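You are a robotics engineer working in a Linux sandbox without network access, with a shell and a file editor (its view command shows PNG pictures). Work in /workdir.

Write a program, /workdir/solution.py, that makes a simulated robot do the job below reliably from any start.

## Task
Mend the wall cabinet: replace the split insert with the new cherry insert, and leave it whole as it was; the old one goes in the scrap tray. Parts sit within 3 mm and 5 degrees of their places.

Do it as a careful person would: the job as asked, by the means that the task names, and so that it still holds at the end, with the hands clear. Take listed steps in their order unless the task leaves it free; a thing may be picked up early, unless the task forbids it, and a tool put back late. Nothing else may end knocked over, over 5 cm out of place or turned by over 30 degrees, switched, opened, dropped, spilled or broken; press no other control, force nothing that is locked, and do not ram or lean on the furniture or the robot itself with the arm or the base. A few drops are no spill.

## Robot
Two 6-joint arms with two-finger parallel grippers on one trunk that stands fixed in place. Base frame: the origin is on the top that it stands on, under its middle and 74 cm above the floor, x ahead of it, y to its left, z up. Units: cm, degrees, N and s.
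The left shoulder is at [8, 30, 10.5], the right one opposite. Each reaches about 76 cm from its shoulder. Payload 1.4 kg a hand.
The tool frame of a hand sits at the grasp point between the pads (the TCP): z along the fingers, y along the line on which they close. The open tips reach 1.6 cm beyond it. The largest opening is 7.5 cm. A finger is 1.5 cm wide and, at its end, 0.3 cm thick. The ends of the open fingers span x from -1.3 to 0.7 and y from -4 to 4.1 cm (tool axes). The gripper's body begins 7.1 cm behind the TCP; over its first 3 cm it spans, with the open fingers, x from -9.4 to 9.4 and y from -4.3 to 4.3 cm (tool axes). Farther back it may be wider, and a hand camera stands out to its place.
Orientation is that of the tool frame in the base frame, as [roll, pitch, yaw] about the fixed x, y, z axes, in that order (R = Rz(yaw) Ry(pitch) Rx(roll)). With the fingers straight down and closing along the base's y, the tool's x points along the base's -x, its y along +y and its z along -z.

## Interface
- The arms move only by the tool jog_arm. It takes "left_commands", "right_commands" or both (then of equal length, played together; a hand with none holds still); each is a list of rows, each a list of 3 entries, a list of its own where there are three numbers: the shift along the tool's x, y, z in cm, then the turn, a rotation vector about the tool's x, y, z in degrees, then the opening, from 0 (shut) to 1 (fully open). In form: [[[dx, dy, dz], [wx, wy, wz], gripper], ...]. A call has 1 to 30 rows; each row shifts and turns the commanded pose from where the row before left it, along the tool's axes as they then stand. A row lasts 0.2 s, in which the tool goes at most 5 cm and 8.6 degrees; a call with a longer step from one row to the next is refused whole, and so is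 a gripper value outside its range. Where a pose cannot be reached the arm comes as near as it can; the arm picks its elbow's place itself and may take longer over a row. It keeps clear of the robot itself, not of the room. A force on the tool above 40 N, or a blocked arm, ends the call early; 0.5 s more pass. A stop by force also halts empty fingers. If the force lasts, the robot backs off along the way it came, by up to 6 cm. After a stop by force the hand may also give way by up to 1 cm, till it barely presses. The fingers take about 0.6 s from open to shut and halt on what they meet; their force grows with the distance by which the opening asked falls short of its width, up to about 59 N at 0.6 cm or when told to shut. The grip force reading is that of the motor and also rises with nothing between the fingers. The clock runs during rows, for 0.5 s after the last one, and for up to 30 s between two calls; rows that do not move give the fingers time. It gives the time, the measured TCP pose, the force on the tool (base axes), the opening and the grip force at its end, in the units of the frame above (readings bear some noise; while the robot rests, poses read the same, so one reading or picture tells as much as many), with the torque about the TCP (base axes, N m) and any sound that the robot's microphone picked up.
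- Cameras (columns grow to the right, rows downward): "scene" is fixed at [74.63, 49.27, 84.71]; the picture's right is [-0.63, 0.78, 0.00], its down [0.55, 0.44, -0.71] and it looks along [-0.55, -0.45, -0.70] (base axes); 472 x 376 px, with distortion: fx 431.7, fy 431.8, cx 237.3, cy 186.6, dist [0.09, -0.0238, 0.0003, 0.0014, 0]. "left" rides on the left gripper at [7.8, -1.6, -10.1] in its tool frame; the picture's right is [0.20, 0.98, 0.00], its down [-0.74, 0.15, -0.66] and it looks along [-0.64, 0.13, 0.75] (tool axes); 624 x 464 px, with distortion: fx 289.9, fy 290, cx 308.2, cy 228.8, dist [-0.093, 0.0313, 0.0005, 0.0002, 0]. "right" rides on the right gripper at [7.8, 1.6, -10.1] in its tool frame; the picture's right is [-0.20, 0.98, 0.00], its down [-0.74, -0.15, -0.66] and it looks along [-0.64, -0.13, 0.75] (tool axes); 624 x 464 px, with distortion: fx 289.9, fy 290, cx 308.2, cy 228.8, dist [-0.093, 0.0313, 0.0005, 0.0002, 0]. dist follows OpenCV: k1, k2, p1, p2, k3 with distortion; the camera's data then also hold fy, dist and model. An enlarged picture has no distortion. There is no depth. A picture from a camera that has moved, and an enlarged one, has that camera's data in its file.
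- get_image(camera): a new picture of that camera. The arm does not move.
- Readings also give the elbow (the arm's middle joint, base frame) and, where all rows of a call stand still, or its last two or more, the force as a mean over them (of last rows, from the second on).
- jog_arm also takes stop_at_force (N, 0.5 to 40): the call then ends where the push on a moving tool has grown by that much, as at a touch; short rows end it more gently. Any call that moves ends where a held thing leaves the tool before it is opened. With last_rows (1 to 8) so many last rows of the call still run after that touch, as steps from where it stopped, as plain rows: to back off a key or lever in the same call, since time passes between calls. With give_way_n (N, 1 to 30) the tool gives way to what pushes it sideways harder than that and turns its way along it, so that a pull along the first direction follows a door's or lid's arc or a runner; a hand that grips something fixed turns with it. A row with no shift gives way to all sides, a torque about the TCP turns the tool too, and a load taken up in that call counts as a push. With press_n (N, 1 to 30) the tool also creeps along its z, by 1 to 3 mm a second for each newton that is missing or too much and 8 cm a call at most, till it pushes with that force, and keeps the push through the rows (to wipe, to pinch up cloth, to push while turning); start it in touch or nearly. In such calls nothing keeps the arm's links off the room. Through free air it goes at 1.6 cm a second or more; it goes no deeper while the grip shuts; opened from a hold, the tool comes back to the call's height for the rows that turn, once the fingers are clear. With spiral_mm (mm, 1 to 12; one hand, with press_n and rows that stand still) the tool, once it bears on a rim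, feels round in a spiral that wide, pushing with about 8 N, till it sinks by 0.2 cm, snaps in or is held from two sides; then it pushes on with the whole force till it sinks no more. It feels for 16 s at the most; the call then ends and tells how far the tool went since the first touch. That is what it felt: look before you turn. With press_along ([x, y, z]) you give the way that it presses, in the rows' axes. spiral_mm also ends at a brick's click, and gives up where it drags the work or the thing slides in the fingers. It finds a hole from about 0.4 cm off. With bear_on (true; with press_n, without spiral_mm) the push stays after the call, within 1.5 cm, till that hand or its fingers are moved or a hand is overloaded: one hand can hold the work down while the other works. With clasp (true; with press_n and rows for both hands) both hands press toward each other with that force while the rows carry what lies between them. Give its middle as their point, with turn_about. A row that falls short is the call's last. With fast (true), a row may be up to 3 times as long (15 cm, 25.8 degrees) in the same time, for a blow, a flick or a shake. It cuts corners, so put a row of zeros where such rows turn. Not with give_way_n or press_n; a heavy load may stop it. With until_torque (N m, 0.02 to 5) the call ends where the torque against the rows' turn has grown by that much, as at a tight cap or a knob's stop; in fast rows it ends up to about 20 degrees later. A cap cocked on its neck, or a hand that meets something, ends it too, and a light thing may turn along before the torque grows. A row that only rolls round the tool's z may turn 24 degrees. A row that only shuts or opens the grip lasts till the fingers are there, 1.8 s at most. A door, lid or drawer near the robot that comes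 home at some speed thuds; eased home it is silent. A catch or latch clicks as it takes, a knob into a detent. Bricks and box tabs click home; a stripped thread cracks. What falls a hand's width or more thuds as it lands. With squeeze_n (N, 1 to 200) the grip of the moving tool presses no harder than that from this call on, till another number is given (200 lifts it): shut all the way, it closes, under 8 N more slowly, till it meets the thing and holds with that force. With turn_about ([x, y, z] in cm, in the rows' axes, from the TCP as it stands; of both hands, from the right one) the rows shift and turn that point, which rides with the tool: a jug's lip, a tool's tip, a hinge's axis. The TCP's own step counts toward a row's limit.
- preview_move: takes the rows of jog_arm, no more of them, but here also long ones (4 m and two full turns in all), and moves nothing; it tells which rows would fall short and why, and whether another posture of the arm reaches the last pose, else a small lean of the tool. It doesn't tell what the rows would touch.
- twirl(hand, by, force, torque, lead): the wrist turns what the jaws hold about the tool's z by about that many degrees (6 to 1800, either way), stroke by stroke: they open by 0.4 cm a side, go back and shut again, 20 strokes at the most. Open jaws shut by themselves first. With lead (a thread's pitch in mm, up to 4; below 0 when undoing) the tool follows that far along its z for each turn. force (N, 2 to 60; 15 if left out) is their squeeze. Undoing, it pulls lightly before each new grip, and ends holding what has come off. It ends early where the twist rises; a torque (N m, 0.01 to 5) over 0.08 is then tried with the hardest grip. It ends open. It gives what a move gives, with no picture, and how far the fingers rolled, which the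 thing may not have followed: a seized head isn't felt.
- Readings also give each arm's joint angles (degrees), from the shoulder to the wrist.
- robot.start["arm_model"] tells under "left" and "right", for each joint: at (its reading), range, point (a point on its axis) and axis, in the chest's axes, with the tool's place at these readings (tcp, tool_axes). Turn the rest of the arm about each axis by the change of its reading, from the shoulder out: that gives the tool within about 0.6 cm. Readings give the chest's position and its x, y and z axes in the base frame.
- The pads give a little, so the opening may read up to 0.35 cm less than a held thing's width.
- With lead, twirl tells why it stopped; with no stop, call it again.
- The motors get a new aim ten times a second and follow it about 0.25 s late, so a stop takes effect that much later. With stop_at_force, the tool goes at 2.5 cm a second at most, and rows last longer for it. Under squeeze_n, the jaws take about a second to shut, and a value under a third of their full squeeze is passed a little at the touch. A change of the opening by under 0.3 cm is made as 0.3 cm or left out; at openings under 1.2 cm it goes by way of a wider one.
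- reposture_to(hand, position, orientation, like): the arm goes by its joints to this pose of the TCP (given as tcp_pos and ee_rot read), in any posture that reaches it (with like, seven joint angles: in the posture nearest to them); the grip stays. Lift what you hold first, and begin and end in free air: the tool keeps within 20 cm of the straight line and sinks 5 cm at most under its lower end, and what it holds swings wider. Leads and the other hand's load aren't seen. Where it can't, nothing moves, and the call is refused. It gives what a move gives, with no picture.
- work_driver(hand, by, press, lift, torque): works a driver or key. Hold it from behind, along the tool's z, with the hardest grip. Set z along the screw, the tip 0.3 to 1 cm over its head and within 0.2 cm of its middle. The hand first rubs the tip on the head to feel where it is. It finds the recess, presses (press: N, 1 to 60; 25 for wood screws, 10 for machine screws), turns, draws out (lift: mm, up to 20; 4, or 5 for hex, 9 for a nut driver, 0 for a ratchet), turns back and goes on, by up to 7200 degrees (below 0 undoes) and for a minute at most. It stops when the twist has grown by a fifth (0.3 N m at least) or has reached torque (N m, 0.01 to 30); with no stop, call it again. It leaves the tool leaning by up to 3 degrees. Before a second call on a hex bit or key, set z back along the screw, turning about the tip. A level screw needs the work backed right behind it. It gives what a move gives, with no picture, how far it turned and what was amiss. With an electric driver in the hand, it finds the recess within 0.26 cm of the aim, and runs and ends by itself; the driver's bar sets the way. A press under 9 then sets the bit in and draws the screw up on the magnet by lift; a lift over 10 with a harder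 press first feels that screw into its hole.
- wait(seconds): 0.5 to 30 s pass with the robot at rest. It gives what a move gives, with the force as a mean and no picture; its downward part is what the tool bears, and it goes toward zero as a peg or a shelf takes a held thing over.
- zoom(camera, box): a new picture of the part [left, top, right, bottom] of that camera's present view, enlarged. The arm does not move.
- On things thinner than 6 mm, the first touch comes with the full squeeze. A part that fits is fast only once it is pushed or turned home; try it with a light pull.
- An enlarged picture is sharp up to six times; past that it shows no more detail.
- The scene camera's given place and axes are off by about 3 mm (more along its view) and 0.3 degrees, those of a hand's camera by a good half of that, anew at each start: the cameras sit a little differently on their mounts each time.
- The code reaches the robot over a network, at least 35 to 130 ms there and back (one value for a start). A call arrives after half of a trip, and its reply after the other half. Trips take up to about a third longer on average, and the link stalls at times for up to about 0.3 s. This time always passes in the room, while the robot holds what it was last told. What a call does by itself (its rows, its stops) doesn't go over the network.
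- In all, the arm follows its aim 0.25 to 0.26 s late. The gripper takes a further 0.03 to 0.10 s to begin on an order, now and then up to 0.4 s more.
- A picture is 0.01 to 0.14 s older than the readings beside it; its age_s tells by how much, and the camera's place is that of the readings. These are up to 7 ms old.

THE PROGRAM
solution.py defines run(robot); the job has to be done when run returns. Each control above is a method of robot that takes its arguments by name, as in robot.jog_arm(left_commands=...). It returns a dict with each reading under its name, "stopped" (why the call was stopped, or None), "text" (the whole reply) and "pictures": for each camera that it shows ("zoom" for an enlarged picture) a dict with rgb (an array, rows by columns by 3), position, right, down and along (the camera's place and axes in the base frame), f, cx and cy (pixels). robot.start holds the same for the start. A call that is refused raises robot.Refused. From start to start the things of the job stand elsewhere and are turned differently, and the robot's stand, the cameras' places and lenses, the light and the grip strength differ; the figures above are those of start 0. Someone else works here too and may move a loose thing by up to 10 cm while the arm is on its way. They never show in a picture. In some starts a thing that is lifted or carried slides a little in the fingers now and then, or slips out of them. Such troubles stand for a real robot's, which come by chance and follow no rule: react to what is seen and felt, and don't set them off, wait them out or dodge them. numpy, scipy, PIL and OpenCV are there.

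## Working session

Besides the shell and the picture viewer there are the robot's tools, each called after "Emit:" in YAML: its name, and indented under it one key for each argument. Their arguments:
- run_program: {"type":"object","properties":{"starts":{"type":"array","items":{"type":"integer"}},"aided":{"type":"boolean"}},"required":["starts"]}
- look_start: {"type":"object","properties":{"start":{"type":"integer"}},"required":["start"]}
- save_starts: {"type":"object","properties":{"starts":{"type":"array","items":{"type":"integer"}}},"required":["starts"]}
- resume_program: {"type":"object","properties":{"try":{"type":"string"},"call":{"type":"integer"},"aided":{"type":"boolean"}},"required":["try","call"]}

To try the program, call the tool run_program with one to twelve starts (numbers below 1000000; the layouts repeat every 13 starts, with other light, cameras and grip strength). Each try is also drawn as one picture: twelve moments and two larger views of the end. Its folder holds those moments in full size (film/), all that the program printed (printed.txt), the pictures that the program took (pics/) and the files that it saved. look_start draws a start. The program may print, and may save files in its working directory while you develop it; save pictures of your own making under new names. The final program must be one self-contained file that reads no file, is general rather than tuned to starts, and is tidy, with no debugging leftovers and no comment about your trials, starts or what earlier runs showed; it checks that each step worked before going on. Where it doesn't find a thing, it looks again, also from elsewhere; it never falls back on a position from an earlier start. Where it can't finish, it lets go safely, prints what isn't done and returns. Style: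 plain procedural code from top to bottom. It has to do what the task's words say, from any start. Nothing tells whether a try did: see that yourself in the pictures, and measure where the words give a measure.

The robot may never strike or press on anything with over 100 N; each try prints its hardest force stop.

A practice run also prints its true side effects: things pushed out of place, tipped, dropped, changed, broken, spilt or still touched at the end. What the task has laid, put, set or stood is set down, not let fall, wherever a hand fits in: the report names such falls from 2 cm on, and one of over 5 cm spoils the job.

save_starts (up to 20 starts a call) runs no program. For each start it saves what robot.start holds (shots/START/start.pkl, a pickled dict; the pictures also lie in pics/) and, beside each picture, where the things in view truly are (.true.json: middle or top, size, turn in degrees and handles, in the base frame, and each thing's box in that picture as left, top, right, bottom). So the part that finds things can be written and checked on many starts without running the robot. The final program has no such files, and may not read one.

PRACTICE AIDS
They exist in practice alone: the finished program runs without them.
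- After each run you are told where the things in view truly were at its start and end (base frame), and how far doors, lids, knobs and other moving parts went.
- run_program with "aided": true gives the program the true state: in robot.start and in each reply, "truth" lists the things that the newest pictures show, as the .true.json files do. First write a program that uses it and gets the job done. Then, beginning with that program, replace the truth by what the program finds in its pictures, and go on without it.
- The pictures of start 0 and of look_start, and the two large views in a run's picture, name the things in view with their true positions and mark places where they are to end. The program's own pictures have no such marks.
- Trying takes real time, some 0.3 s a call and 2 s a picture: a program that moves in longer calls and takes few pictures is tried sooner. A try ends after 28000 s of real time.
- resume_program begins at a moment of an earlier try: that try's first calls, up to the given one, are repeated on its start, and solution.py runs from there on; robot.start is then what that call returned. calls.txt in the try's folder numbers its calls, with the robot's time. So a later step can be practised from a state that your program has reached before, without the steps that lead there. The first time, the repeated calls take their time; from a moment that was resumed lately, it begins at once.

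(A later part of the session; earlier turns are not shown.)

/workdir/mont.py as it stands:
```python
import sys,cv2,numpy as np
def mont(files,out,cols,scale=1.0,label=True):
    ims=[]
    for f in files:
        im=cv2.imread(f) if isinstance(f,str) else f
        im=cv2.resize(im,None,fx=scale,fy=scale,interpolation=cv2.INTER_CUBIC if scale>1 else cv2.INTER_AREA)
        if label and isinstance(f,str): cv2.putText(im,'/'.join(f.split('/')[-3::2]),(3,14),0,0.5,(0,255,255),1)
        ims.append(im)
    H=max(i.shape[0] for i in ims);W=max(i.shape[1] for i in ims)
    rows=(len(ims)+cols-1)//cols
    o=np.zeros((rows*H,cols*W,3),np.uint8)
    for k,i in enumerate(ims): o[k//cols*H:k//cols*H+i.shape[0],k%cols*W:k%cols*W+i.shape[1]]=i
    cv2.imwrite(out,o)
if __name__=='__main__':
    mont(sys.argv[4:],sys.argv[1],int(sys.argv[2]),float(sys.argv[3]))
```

```bash
cd /workdir; cut -c1-200 runs/022_start223/log.txt | head -30
```

```text
/workdir/runs/022_start223
resumed off by [array([ 0.04,  0.02, -0.01, -0.06, -0.1 , -0.08]), array([ 0.02,  0.01,  0.01,  0.  ,  0.  , -0.  ])]
== step 5 call 209 t 445.3 MB 92
   plan_grip ('rail', array([0.  , 2.5 , 1.85]), 36, array([27., 14.]))
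   plan_grip ('rail', array([ 0.  , -2.5 ,  1.85]), 36, array([21., 20.]))
   plan_grip ('rail', array([0.  , 2.5 , 1.85]), 36, array([19., 27., 27., 14.]))
 L035 t477 c217 0.0s R260/0.90(0.1,0.1) S401/0.93 | boa486/0.95 rai169/0.84
   groove_depths [0.01 0.02]
   pinch ('right', 'rail', 'gap', 1.17, 'c221')
 L036 t488 c226 0.0s R224/0.83(0.0,0.1) S417/0.88 | boa475/0.94 rai161/0.63
   hold rail [-0.08 -0.01 -0.08 -0.1   0.01  0.21] gap 1.17
   INJECT drop rail [ 13.83 -49.71   7.2   -5.62   4.12 -83.56] c227
Trying again: the rail is not where it was.
   sweep [[21.0, -39.1, 0.6, -90.1, 0.0], [25.4, -39.1, 0.6, -89.8, 0.0], [8.2, -65.2, 1.3, -89.8, 1.0]]
 L037 t514 c236 0.1s L1060/0.63(0.1,0.2) R370/0.85(0.2,0.3) S294/0.87 | car576/0.63 boa484/0.87 rai221/0.77 rin13/0.51 rac139/0.56 tra58/0.54 nin24/0.51
   seek ('rail', True, array([ 13.01, -49.42,   1.33,   4.2 ,   2.73, -84.48]))
   regain ('rail', array([ 13.01, -49.42,   1.33,   4.2 ,   2.73, -84.48]), 'c236')
   plan_grip ('rail', array([0.  , 2.5 , 1.85]), 36, array([22., 22.]))
   plan_grip ('rail', array([0.  , 2.5 , 1.85]), 36, array([22., 22., 27., 14.]))
   sweep [[9.0, -65.4, 1.3, -89.8, 1.0], [3.3, -65.4, 1.3, -90.1, 1.0], [1.5, -65.4, 1.3, -90.1, 1.0]]
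   seek ('rail', False, array([ 13.01, -49.42,   1.33,   4.2 ,   2.73, -84.48]))
 L038 t548 c244 0.0s R304/0.76(0.1,0.1) S456/0.86 | boa502/0.95 rai251/0.57
 L039 t548 c244 0.0s R304/0.76(0.0,0.0) S462/0.92 | boa502/0.95 rai257/0.70
   groove_depths [0.   0.02]
   pinch ('right', 'rail', 'gap', 1.17, 'c247')
 L040 t567 c252 0.0s R241/0.81(0.1,0.1) S418/0.90 | boa483/0.94 rai169/0.67
   hold rail [-0.07  0.77 -0.08 -0.15 -0.11  0.3 ] gap 1.17
 L041 t584 c259 0.1s L1100/0.64(0.0,0.2) R583/0.75(0.1,0.1) S1402/0.80 | car1447/0.72 boa41/0.68 rai275/0.73 lin31/0.92 rin72/0.80 rac337/0.67 tra245/0.67 nin106/0.72
   hold rail [-0.07  0.03  0.05  0.15  0.4  -0.08] gap 1.17
 L042 t591 c265 0.1s L2393/0.73(0.0,0.3) R623/0.77(0.1,0.1) S1386/0.80 | car1972/0.74 boa55/0.56 rai597/0.82 lin27/0.92 rin154/0.84 rac350/0.68 tra216/0.66 nin191/0.69
```

```bash
cd /workdir && python3 lk.py 022_start223 37:12
```

```text
(no output)
```

View /workdir/v/m.png

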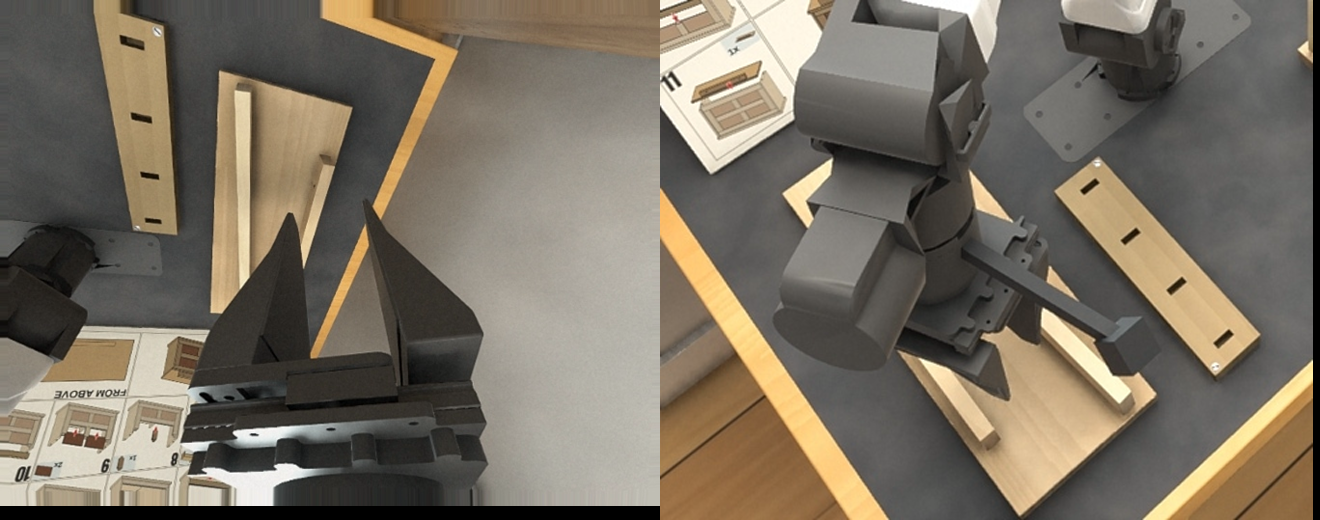

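```bash
cd /workdir && ls && wc -l src/*.py && cat mk.sh && cat src/a_base.py src/b_motion.py
```

```text
dbg.py
dv.py
ed.py
fitdims.py
kin.py
lg.sh
lib.py
lk.py
meas.py
mk.sh
model0.py
mont.py
pics
runs
shots
solution.py
src
src_ctx3
src_ctx4
src_old
st.py
start0
t_bare.py
t_find.py
t_hold.py
t_meet.py
t_r6.py
t_r6b.py
t_seek.py
t_self.py
t_self2.py
t_self3.py
t_top.py
t_tray.py
t_world.py
trk.py
v
   226 src/a_base.py
   288 src/b_motion.py
   256 src/c_vision.py
   253 src/d_world.py
   243 src/e_find.py
   346 src/f_hand.py
   165 src/g_rescue.py
    92 src/h_job.py
    29 src/x_collect.py
    11 src/x_fric.py
    46 src/x_open.py
    69 src/x_two.py
   106 src/z_dev.py
  2130 total
#!/bin/sh
cd /workdir; cat src/[a-h]_*.py > lib.py; cat lib.py "$@" > solution.py; python3 -c "import solution"
from contextlib import suppress
from itertools import product

import cv2
import numpy as np
from scipy.sparse.csgraph import dijkstra
from scipy.spatial.distance import cdist
from scipy.spatial.transform import Rotation

HANDS = ("left", "right")
JOINTS = [0, 1, 3, 4, 5, 6]
UP = np.array([0.0, 0.0, 1.0])
inv = np.linalg.inv
norm = np.linalg.norm


class Trouble(Exception):
    """The job cannot go on."""


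class Setback(Trouble):
    """A step has not worked and may be tried again."""


class Lost(Setback):
    """The named thing has left the fingers or the place where it was."""

    def __str__(self):
        return "the %s is not where it was" % self.args[0]


# ---------------------------------------------------------------- poses

def pose(p=(0, 0, 0), R=np.eye(3)):
    T = np.eye(4)
    T[:3, :3], T[:3, 3] = R, p
    return T


def rot(degrees):
    return Rotation.from_rotvec(degrees, degrees=True).as_matrix()


def flat(x, y, yaw, z=0.0):
    return pose((x, y, z), rot((0, 0, yaw)))


def twist(v):
    """Pose from a shift (cm) and a rotation vector (degrees)."""
    return pose(v[:3], rot(v[3:]))


def untwist(T):
    return np.r_[T[:3, 3], Rotation.from_matrix(T[:3, :3]).as_rotvec(degrees=True)]


def twists(V):
    T = np.tile(np.eye(4), (len(V), 1, 1))
    T[:, :3, :3], T[:, :3, 3] = rot(V[:, 3:]), V[:, :3]
    return T


def apply(T, P):
    return np.asarray(P, float) @ T[:3, :3].T + T[:3, 3]


def shifted(T, d):
    return pose(d) @ T


def unit(v):
    return np.asarray(v, float) / norm(v)


def heading(T):
    return np.degrees(np.arctan2(-T[0, 1], T[1, 1]))


def upright(T):
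    return T[2, 2] > 0.71


def raised(T, height):
    """The pose shifted upward along the steepest of its own axes."""
    axis = T[:3, np.abs(T[2, :3]).argmax()]
    return shifted(T, height * np.sign(axis[2]) * axis)


def drawn_back(T, distance):
    return T @ pose((0, 0, -distance))


def between(A, B, t):
    d = untwist(inv(A) @ B)
    return A @ twist(d * t)


# ---------------------------------------------------------------- arm model

def arm_model(start, hand):
    m = start["arm_model"][hand]
    chest = pose(start["chest position"], np.array(start["chest axes"]).T)
    axes = np.array(m["axis"])[JOINTS] @ chest[:3, :3].T
    tool = pose(m["tcp"], Rotation.from_matrix(np.array(m["tool_axes"]).T).as_matrix())
    return {"at": np.array(m["at"])[JOINTS], "range": np.array(m["range"])[JOINTS],
            "point": apply(chest, np.array(m["point"])[JOINTS]),
            "axis": axes / norm(axes, axis=1)[:, None], "tool": chest @ tool,
            "side": 1 if hand == "left" else -1}


def chain(arm, Q):
    """For rows of joint angles: tool poses, and each joint's point and axis."""
    Q = np.atleast_2d(Q)
    T = np.tile(np.eye(4), (len(Q), 1, 1))
    points, axes = [], []
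    for i in range(6):
        p, a = arm["point"][i], arm["axis"][i]
        points.append(T[:, :3, :3] @ p + T[:, :3, 3])
        axes.append(T[:, :3, :3] @ a)
        K, turn = np.zeros((4, 4)), np.radians(Q[:, i] - arm["at"][i])[:, None, None]
        K[:3, :3] = [[0, -a[2], a[1]], [a[2], 0, -a[0]], [-a[1], a[0], 0]]
        K[:3, 3] = -K[:3, :3] @ p
        T = T @ (np.eye(4) + np.sin(turn) * K + (1 - np.cos(turn)) * (K @ K))
    return T @ arm["tool"], np.stack(points, 1), np.stack(axes, 1)


def solve(arm, T, near=None):
    """Joint angles for tool poses, and how many degrees they keep from the joints' ends."""
    T = np.reshape(T, (-1, 4, 4))
    wrist = T[:, :3, 3] - 20 * T[:, :3, 2] - arm["point"][0]
    Q = np.tile([0.0, 10, 90, 70, 90, 0], (len(T), 1))
    Q[:, 0] = -arm["side"] * np.degrees(np.arctan2(wrist[:, 1], wrist[:, 0]))
    Q = Q if near is None else near + 0 * Q
    for _ in range(40):
        F, P, A = chain(arm, Q)
        turn = Rotation.from_matrix(T[:, :3, :3] @ F[:, :3, :3].transpose(0, 2, 1)).as_rotvec()
        e = np.c_[T[:, :3, 3] - F[:, :3, 3], 20 * turn]
        if norm(e, axis=1).max() < 2e-3:
            break
        J = np.concatenate([np.cross(A, F[:, None, :3, 3] - P), 20 * A], 2)
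        d = np.degrees(np.linalg.solve(J @ J.transpose(0, 2, 1) + 0.5 * np.eye(6), J @ e[..., None])[..., 0])
        Q += d * np.minimum(1, 20 / (np.abs(d).max(1, keepdims=True) + 1e-9))
        Q = np.clip(Q, arm["range"][:, 0] - [0, 0, 0, 30, 0, 30], arm["range"][:, 1] + [0, 0, 0, 30, 0, 30])
    return Q, np.where(norm(e, axis=1) < 0.05, leeway(arm, Q), -99.0)


def hand_balls(side, opening, fingers=True):
    """Balls that cover the hand and its camera, as rows of x, y, z in the tool's frame and radius."""
    g = opening / 2
    rows = [(-4.4, 0, -10, 3.3), (-4.4, 0, -13.5, 3.3), (-4.4, 0, -17, 3.5),
            (8.4, -1.7 * side, -10.8, 1.6), (5.5, -1.3 * side, -11.1, 1.2), (2, -0.8 * side, -11.5, 1.4)]
    for y in (-1, 1):
        if fingers:
            rows += [(-0.3, y * (g + 0.2), 0.7, 1.0), (-0.8, y * (g + 0.5), -1.6, 1.5), (-1.4, y * (g + 0.9), -4.4, 2.1)]
        rows += [(-4.8, y * (g + 0.9), -5.2, 2.0), (-8.2, y * (g + 0.9), -5.8, 1.6),
                 (-1.5, y * 2.8, -7.6, 2.3), (-7.2, y * 2.8, -7.8, 2.5)]
    return np.array(rows)


def placed(T, P):
    """The points in each of these poses."""
    return P @ T[:, :3, :3].transpose(0, 2, 1) + T[:, None, :3, 3]


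def leeway(arm, Q):
    """Degrees left to the joints' ends, to postures in which two joints work alike, or till the arm meets itself."""
    T, P, A = chain(arm, Q)
    out = ((P[:, 3] - P[:, 0]) * np.cross(A[:, 1], UP)).sum(1)
    ends = np.minimum(Q - arm["range"][:, 0], arm["range"][:, 1] - Q).min(1)
    hand, upper = hand_balls(arm["side"], 7.5), (P[:, 2] - P[:, 1])[:, None]
    M = placed(T, hand[:, :3]) - P[:, None, 1]
    t = ((M * upper).sum(2) / (upper * upper).sum(2)).clip(0, 1)
    apart = (norm(M - t[..., None] * upper, axis=2) - hand[:, 3]).min(1)
    return np.min([ends, 3 * (out - 5), 72 - np.abs(Q[:, 4] - 90), 67 - np.abs(Q[:, 2] - 89), 4 * (apart - 5.8)], axis=0)


ARM_SPREAD = np.array([1.5, 1.5, 2, 3, 3, 3.5] + [0.8, 0.8, 0.6, 0.5, 1.0, 0.3] + [0.15] * 3 + [0.25] * 3 + [0.2] * 6)


def bent(arm, x):
    """The arm with errors in its joints' zeros, its foot, its hand and its links."""
    point, tool = arm["point"].copy(), arm["tool"] @ twist(x[12:18])
    for joint, d in ((2, x[18:21]), (3, x[21:24])):
        point[joint:] += d
        tool[:3, 3] += d
    foot = pose(arm["point"][0] * (1, 1, 0))
    B = foot @ twist(x[6:12]) @ inv(foot)
    return dict(arm, at=arm["at"] - x[:6], point=apply(B, point), axis=arm["axis"] @ B[:3, :3].T, tool=B @ tool)


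def untwists(T):
    return np.c_[T[:, :3, 3], Rotation.from_matrix(T[:, :3, :3]).as_rotvec(degrees=True)]


def sensitivity(arm, x, Q, M):
    """Poses of frames that ride at M on the hand, and how they twist with each of the arm's errors."""
    T = chain(bent(arm, x), Q)[0] @ M
    J = [untwists(inv(T) @ chain(bent(arm, x + 0.01 * e), Q)[0] @ M) / 0.01 for e in np.eye(len(x))]
    return T, np.stack(J, 2)


def calibrate(arm, x, sightings):
    """The arm's errors, and their covariance, from sightings (joint angles, mount, camera pose, covariance)."""
    Q, M, seen, C = (np.array(column) for column in zip(*sightings))
    age = np.arange(len(Q))[::-1, None, None]
    root = inv(np.linalg.cholesky(C + np.diag([0.03] * 3 + [0.08] * 3) ** 2 * (1 + 2 * np.minimum(age, 12))))
    for step in range(4):
        T, J = sensitivity(arm, x, Q, M)
        r, J = (root @ untwists(inv(T) @ seen)[..., None])[..., 0], root @ J
        trust = 1 / np.sqrt(1 + (r ** 2).sum(1) / 25) if step else np.ones(len(Q))
        H = np.einsum("n,nki,nkj->ij", trust, J, J) + np.diag(ARM_SPREAD ** -2.0)
        x = x + np.linalg.solve(H, np.einsum("n,nki,nk->i", trust, J, r) - x / ARM_SPREAD ** 2)
    return x, inv(H)


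def arm_balls(arm, Q, opening, fingers=True):
    """Balls that cover the arm: middles for each row of joint angles, radii, and the tool's poses."""
    T, P, A = chain(arm, Q)
    hand = hand_balls(arm["side"], opening, fingers)
    middles, outward = [placed(T, hand[:, :3])], arm["side"] * A[:, 4]
    middles.append(np.stack([P[:, 4] + 2.5 * outward, P[:, 3]], 1))
    fore = P[:, 3] - P[:, 2]
    over = np.cross(fore, A[:, 2]) / 25
    middles.append(np.stack([P[:, 2] + t * fore + 5.5 * (1 - t) * over for t in (0.15, 0.35, 0.55, 0.75)], 1))
    middles.append(np.stack([P[:, 1] + t * (P[:, 2] - P[:, 1]) for t in (0.4, 0.6, 0.8, 1.0)], 1))
    return np.concatenate(middles, 1), np.r_[hand[:, 3], 4.2, 4.5, [4.2] * 4, 4, 4, 4, 5], T


# ---------------------------------------------------------------- moving

def other(hand):
    return "right" if hand == "left" else "left"


def call(w, name, **args):
    try:
        reply = getattr(w["robot"], name)(**args)
    except w["robot"].Refused as refusal:
        raise Setback("%s was refused: %s" % (name, refusal))
    if "left_tcp_pos" in reply:
        w["now"] = reply
    return reply


def reading(w, hand):
    """The tool's pose as the motors read it."""
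    R = Rotation.from_euler("xyz", w["now"][hand + "_ee_rot"], degrees=True).as_matrix()
    return pose(w["now"][hand + "_tcp_pos"], R)


def angles(w, hand):
    return np.array(w["now"][hand + "_joint angles"], float)[JOINTS]


def tool(w, hand):
    """The tool's pose with the arm's known errors allowed for."""
    q = angles(w, hand)
    return chain(w["arm"][hand], q)[0][0] @ inv(chain(w["ideal"][hand], q)[0][0]) @ reading(w, hand)


def gap(w, hand):
    return w["now"][hand + "_finger_gap"]


def check_holds(w):
    """Notices fingers that have shut on nothing; what they held is then supposed to lie below them."""
    for hand in HANDS:
        if holds(w, hand) and gap(w, hand) < 0.15:
            T = place_of(w, name := holds(w, hand))
            note(w, name, None, flat(*T[:2, 3], heading(T)), GRIPPED)
            raise Lost(name)


def follow(w, hand, path, step=3.0, turn=6.0, rest=0):
    """Leads the commanded pose along the path, and tells whether the arm could keep to it."""
    rows, aim = [], w["aim"][hand]
    for T in path:
        d = untwist(inv(aim) @ T)
        count = max(1, int(np.ceil(max(norm(d[:3]) / step, norm(d[3:]) / turn))))
        stations = [between(aim, T, k / count) for k in range(count + 1)]
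        rows += [untwist(inv(A) @ B) for A, B in zip(stations, stations[1:])]
        aim = T
    rows = [[v[:3].tolist(), v[3:].tolist(), w["grip"][hand]] for v in rows + [np.zeros(6)] * rest]
    for k in range(0, len(rows), 30):
        reply = call(w, "jog_arm", **{hand + "_commands": rows[k:k + 30]})
        short = "out of reach" in reply["text"]
        w["aim"][hand] = reading(w, hand) if reply["stopped"] or short else aim
        if reply["stopped"]:
            call(w, "wait", seconds=1)
        check_holds(w)
        if reply["stopped"]:
            raise Setback("the %s arm was stopped" % hand)
        if short:
            return False
    return True


def lead(w, hand, Q, step, turn):
    """Leads the arm through rows of joint angles, with the command as far ahead of it as it is now."""
    ideal = w["ideal"][hand]
    now, aimed = solve(ideal, np.array([reading(w, hand), w["aim"][hand]]), angles(w, hand))[0]
    return follow(w, hand, chain(ideal, Q + aimed - now)[0], step, turn, 1)


def glide(w, hand, goals, step=2.0, turn=5.0):
    """Moves the tool in straight lines through these poses."""
    start, path = tool(w, hand), []
    for A, B in zip([start] + goals, goals):
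        d = untwist(inv(A) @ B)
        count = int(np.ceil(max(norm(d[:3]) / step, norm(d[3:]) / turn, 1)))
        path += [between(A, B, (k + 1) / count) for k in range(count)]
    Q, margin = solve(w["arm"][hand], np.array(path), angles(w, hand))
    kept = margin.min() > -3 and lead(w, hand, Q, step * 1.2, turn * 1.2)
    if not kept and norm(tool(w, hand)[:3, 3] - goals[-1][:3, 3]) > 0.6:
        raise Setback("the %s arm cannot reach that far" % hand)


def settle(w, hand, goal, near=0.1, tries=3):
    """Corrects the command until the tool, which sags and sticks, has come to this pose."""
    for _ in range(tries):
        d = untwist(inv(tool(w, hand)) @ goal)
        if norm(d[:3]) < near and norm(d[3:]) < 4 * near:
            break
        follow(w, hand, [w["aim"][hand] @ twist(0.8 * d)], rest=1)


def sink(w, hand, depth):
    """Lowers the hand by at most that much, until something bears it."""
    for _ in range(int(depth / 0.4)):
        height = reading(w, hand)[2, 3]
        follow(w, hand, [shifted(w["aim"][hand], -0.4 * UP)], 0.2, rest=1)
        if height - reading(w, hand)[2, 3] < 0.15:
            break


def set_grip(w, hand, opening):
    w["grip"][hand] = float(np.clip(opening / 7.5, 0, 1))
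    follow(w, hand, [], rest=2)


def box_distance(P, T, box):
    d = np.abs((P - apply(T, box.mean(0))) @ T[:3, :3]) - (box[1] - box[0]) / 2
    x, y, z = np.moveaxis(d, -1, 0)
    return np.sqrt((np.maximum(d, 0) ** 2) @ np.ones(3)) + np.minimum(np.maximum(np.maximum(x, y), z), 0)


def load_points(w, hand):
    """Points all round what the hand holds, in the tool's frame."""
    name = holds(w, hand)
    return apply(w["things"][name]["at"], body_of(name)["hull"]) if name else np.zeros((0, 3))


def balls(w, hand, Q):
    """Balls that cover the arm and, after them, what it holds."""
    M, r, T = arm_balls(w["arm"][hand], Q, gap(w, hand))
    P = load_points(w, hand)
    return np.concatenate([M, placed(T, P)], 1), np.r_[r, np.zeros(len(P))]


def surroundings(w, hand):
    return obstacles(w), balls(w, other(hand), angles(w, other(hand)))


def clearance(w, hand, Q, around=None):
    """Least distance of the arm and its load from the table, the things and the other arm, for rows of joint angles."""
    boxes, (N, s) = around or surroundings(w, hand)
    M, r = balls(w, hand, Q)
    d = np.minimum(M[..., 2], (cdist(M.reshape(-1, 3), N[0]) - s - 1.0).min(1).reshape(M.shape[:2]))
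    for T, box in boxes:
        d = np.minimum(d, box_distance(M, T, box))
    load = r == 0
    if load.any():
        links = (norm(M[:, load, None] - M[:, None, r >= 4], axis=-1) - r[r >= 4]).min(2)
        foot = norm((M[:, load] - w["arm"][hand]["point"][0])[..., :2], axis=-1)
        d[:, load] = np.min([d[:, load], links, np.maximum(foot - 8, M[:, load, 2] - 15)], axis=0)
    return (d - r).min(1)


def route(w, hand, goal, keep):
    """Rows of joint angles that lead to the goal and keep that far from whatever is in the way, if there are any."""
    arm, rng = w["arm"][hand], w["chance"]
    ends = np.array([angles(w, hand), goal])
    around = surroundings(w, hand)
    tight, slack = clearance(w, hand, ends, around), min(2, leeway(arm, ends).min() - 1)

    def free(Q):
        need = (tight - 0.3 + 0.08 * np.abs(Q[:, None] - ends).max(2)).min(1)
        return (leeway(arm, Q) > slack) & (clearance(w, hand, Q, around) >= np.minimum(keep, need))

    def line(a, b):
        return np.linspace(a, b, int(np.abs(b - a).max() / 2.5) + 2)[1:]

    if free(line(*ends)).all():
        return line(*ends)
    t = np.clip(rng.uniform(-0.2, 1.2, (1200, 1)) + 0.25 * rng.normal(size=(1200, 6)), 0, 1)
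    nodes = ends[0] + t * (ends[1] - ends[0])
    lifts = twists(rng.uniform((-6, -6, 0, 0, 0, 0), (6, 6, 22, 0, 0, 0), (400, 6)))
    nodes[::3] = solve(arm, lifts @ chain(arm, nodes[::3])[0], nodes[::3])[0]
    nodes += rng.normal(size=(1200, 6)) * rng.uniform(2, 30, (1200, 1)) * (np.arange(1200)[:, None] % 3 > 0)
    nodes = np.r_[ends, nodes[free(nodes)][:350]]
    length = norm((nodes[:, None] - nodes) * [1, 1, 1, 1, 0.7, 0.5], axis=2)
    length, checked = 8 + length + length ** 2 / 300, set()
    while len(checked) < 1200:
        before = dijkstra(length, indices=1, return_predecessors=True)[1]
        if before[0] < 0:
            break
        legs = [(0, before[0])]
        while legs[-1][1] != 1:
            legs.append((legs[-1][1], before[legs[-1][1]]))
        for a, b in set(legs) - checked:
            checked.add((a, b))
            if not free(line(nodes[a], nodes[b])).all():
                length[a, b] = length[b, a] = 0
                length[[a, b]] *= 1.05
                length[:, [a, b]] *= 1.05
        if all(length[a, b] for a, b in legs):
            return np.vstack([line(nodes[a], nodes[b]) for a, b in legs])
    return None


def travel(w, hand, goal):
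    """Takes the hand to these joint angles, the slower the narrower the way is."""
    for keep in (3.0, 2.5, 2.0, 1.6, 1.2):
        Q, step = route(w, hand, goal, keep), keep * (0.83 if holds(w, hand) else 1.33)
        if Q is not None and (lead(w, hand, Q, step, 2 * step) or np.abs(angles(w, hand) - goal).max() < 3):
            return
    raise Setback("no free way for the %s arm" % hand)


def go(w, hand, T):
    """Takes the hand to this pose, round whatever is in the way."""
    Q, margin = solve(w["arm"][hand], T)
    if margin[0] < -1:
        raise Setback("the %s arm cannot reach that far" % hand)
    travel(w, hand, Q[0])
    settle(w, hand, T, 0.2, 2)


def close_clearance(w, hand, Q, opening, solids):
    """Least distance of the fingers from the table and these solids; the rest of the arm counts as nearer."""
    M, r, T = arm_balls(w["arm"][hand], Q, opening, fingers=False)
    F = np.vstack([np.linspace(finger[i], finger[j], 7) for finger in hand_hulls(opening)[:2]
                   for i, j in ((0, 4), (1, 9), (2, 5), (3, 5), (1, 7))])
    M = np.concatenate([M, placed(T, F)], 1)
    d = np.min([M[..., 2]] + [box_distance(M, A, b) for A, boxes in solids for b in boxes], axis=0)
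    return (d - np.r_[r + 0.7, np.zeros(len(F))]).min(1)


def screened(P, lens, M, r):
    """For rows of lens places or of balls: the share of the points that the balls hide."""
    D = (lens[:, None] - P)[:, :, None]
    V = M[:, None] - P[:, None]
    t = ((V * D).sum(3) / (D * D).sum(3)).clip(0, 1)
    return (norm(V - t[..., None] * D, axis=3) < r).any(2).mean(1)


def view_posture(w, hand, points, toward, distance, planned=None):
    """A free posture in which the hand's camera shows the points, as nearly as it can from the wanted side.

    It leaves room for the postures planned for the other arm, and the scene camera its view.
    """
    arm, mate, rng = w["arm"][hand], other(hand), np.random.default_rng(1)
    lens = prepare(w["lens"][hand], w["mount"][hand], 7.5 * w["grip"][hand])
    room = cv2.distanceTransform(lens["free"].astype(np.uint8), cv2.DIST_L2, 3)
    N, s, _ = arm_balls(w["arm"][mate], angles(w, mate) if planned is None else planned, 3.5)
    boxes, (present, sizes) = surroundings(w, hand)
    around = boxes, (np.vstack([present[0], *N])[None], np.r_[sizes, np.tile(s + 1, len(N))])
    low, high = arm["range"][:, 0] + 6, arm["range"][:, 1] - 6
    low[[0, 4]], high[[0, 4]] = (-90, 15), (110, 165)
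    Q = rng.uniform(low, high, (30000, 6))
    for spread in (12, 8, 5, 3, 0):
        T = chain(arm, Q)[0] @ w["mount"][hand]
        P = (points - T[:, None, :3, 3]) @ T[:, :3, :3]
        col, row = np.moveaxis(project(lens, P).clip(0, np.array(room.shape[::-1]) - 1).astype(int), -1, 0)
        sight = T[:, :3, 3] - points.mean(0)
        far = norm(sight, axis=1)
        cost = 8 * (1 - (P[..., 2] > 3) * np.minimum(room[row, col] / 25, 1)).mean(1) + 2 * np.abs(np.log(far / distance))
        cost += np.degrees(np.arccos((sight @ unit(toward) / far).clip(-1, 1))) / 25
        cost += norm(Q - angles(w, hand), axis=1) / 500
        k = np.argsort(cost)[:5000]
        cost[k] += np.maximum(0, 5 - leeway(arm, Q[k]))
        k = k[np.argsort(cost[k])[:1000]]
        Q, cost = Q[k], cost[k] + 2 * screened(points, T[k, :3, 3], N[:1], s)
        cost += 2 * np.maximum(0, 4.0 - clearance(w, hand, Q, around))
        cost += screened(points, w["scene"][0][None, :3, 3], *arm_balls(arm, Q, 3.5)[:2])
        best = Q[np.argsort(cost)[:60]]
        Q = np.r_[best, np.clip(np.repeat(best, 100, 0) + spread * rng.normal(size=(6000, 6)), low, high)]
    return best[0]


def face(w, hand, T, points, side, rise, distance, planned=None):
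    """Points the hand's camera at these points of a frame, from so many degrees to its own side and above."""
    toward = (T @ flat(0, 0, side * w["arm"][hand]["side"]))[:3, :3] @ rot((0, -rise, 0))[:, 0]
    travel(w, hand, view_posture(w, hand, apply(T, points), toward, distance, planned))


def camera_pose(picture):
    R = np.c_[picture["right"], picture["down"], picture["along"]]
    return pose(picture["position"], Rotation.from_matrix(R).as_matrix())


def begin(robot):
    w = {"robot": robot, "now": robot.start, "lens": robot.start["pictures"], "grip": {hand: 1.0 for hand in HANDS}}
    w["ideal"] = {hand: arm_model(robot.start, hand) for hand in HANDS}
    w["arm"] = dict(w["ideal"])
    w["errors"] = {hand: (0 * ARM_SPREAD, np.diag(ARM_SPREAD ** 2)) for hand in HANDS}
    w["sightings"] = {hand: [] for hand in HANDS}
    w["scene"] = (camera_pose(robot.start["pictures"]["scene"]), np.diag([0.3, 0.3, 0.5, 0.3, 0.3, 0.3]) ** 2)
    w["things"], w["chance"], w["post"], w["bare"] = {}, np.random.default_rng(0), None, False
    w["source"] = pose()
    w["unseen"] = [box(10, 30, -20, 20, 0, 26), box(16, 38, -50, 50, 0, 8)]
    w["aim"] = {hand: reading(w, hand) for hand in HANDS}
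    w["mount"] = {hand: inv(reading(w, hand)) @ camera_pose(robot.start["pictures"][hand]) for hand in HANDS}
    return w
```

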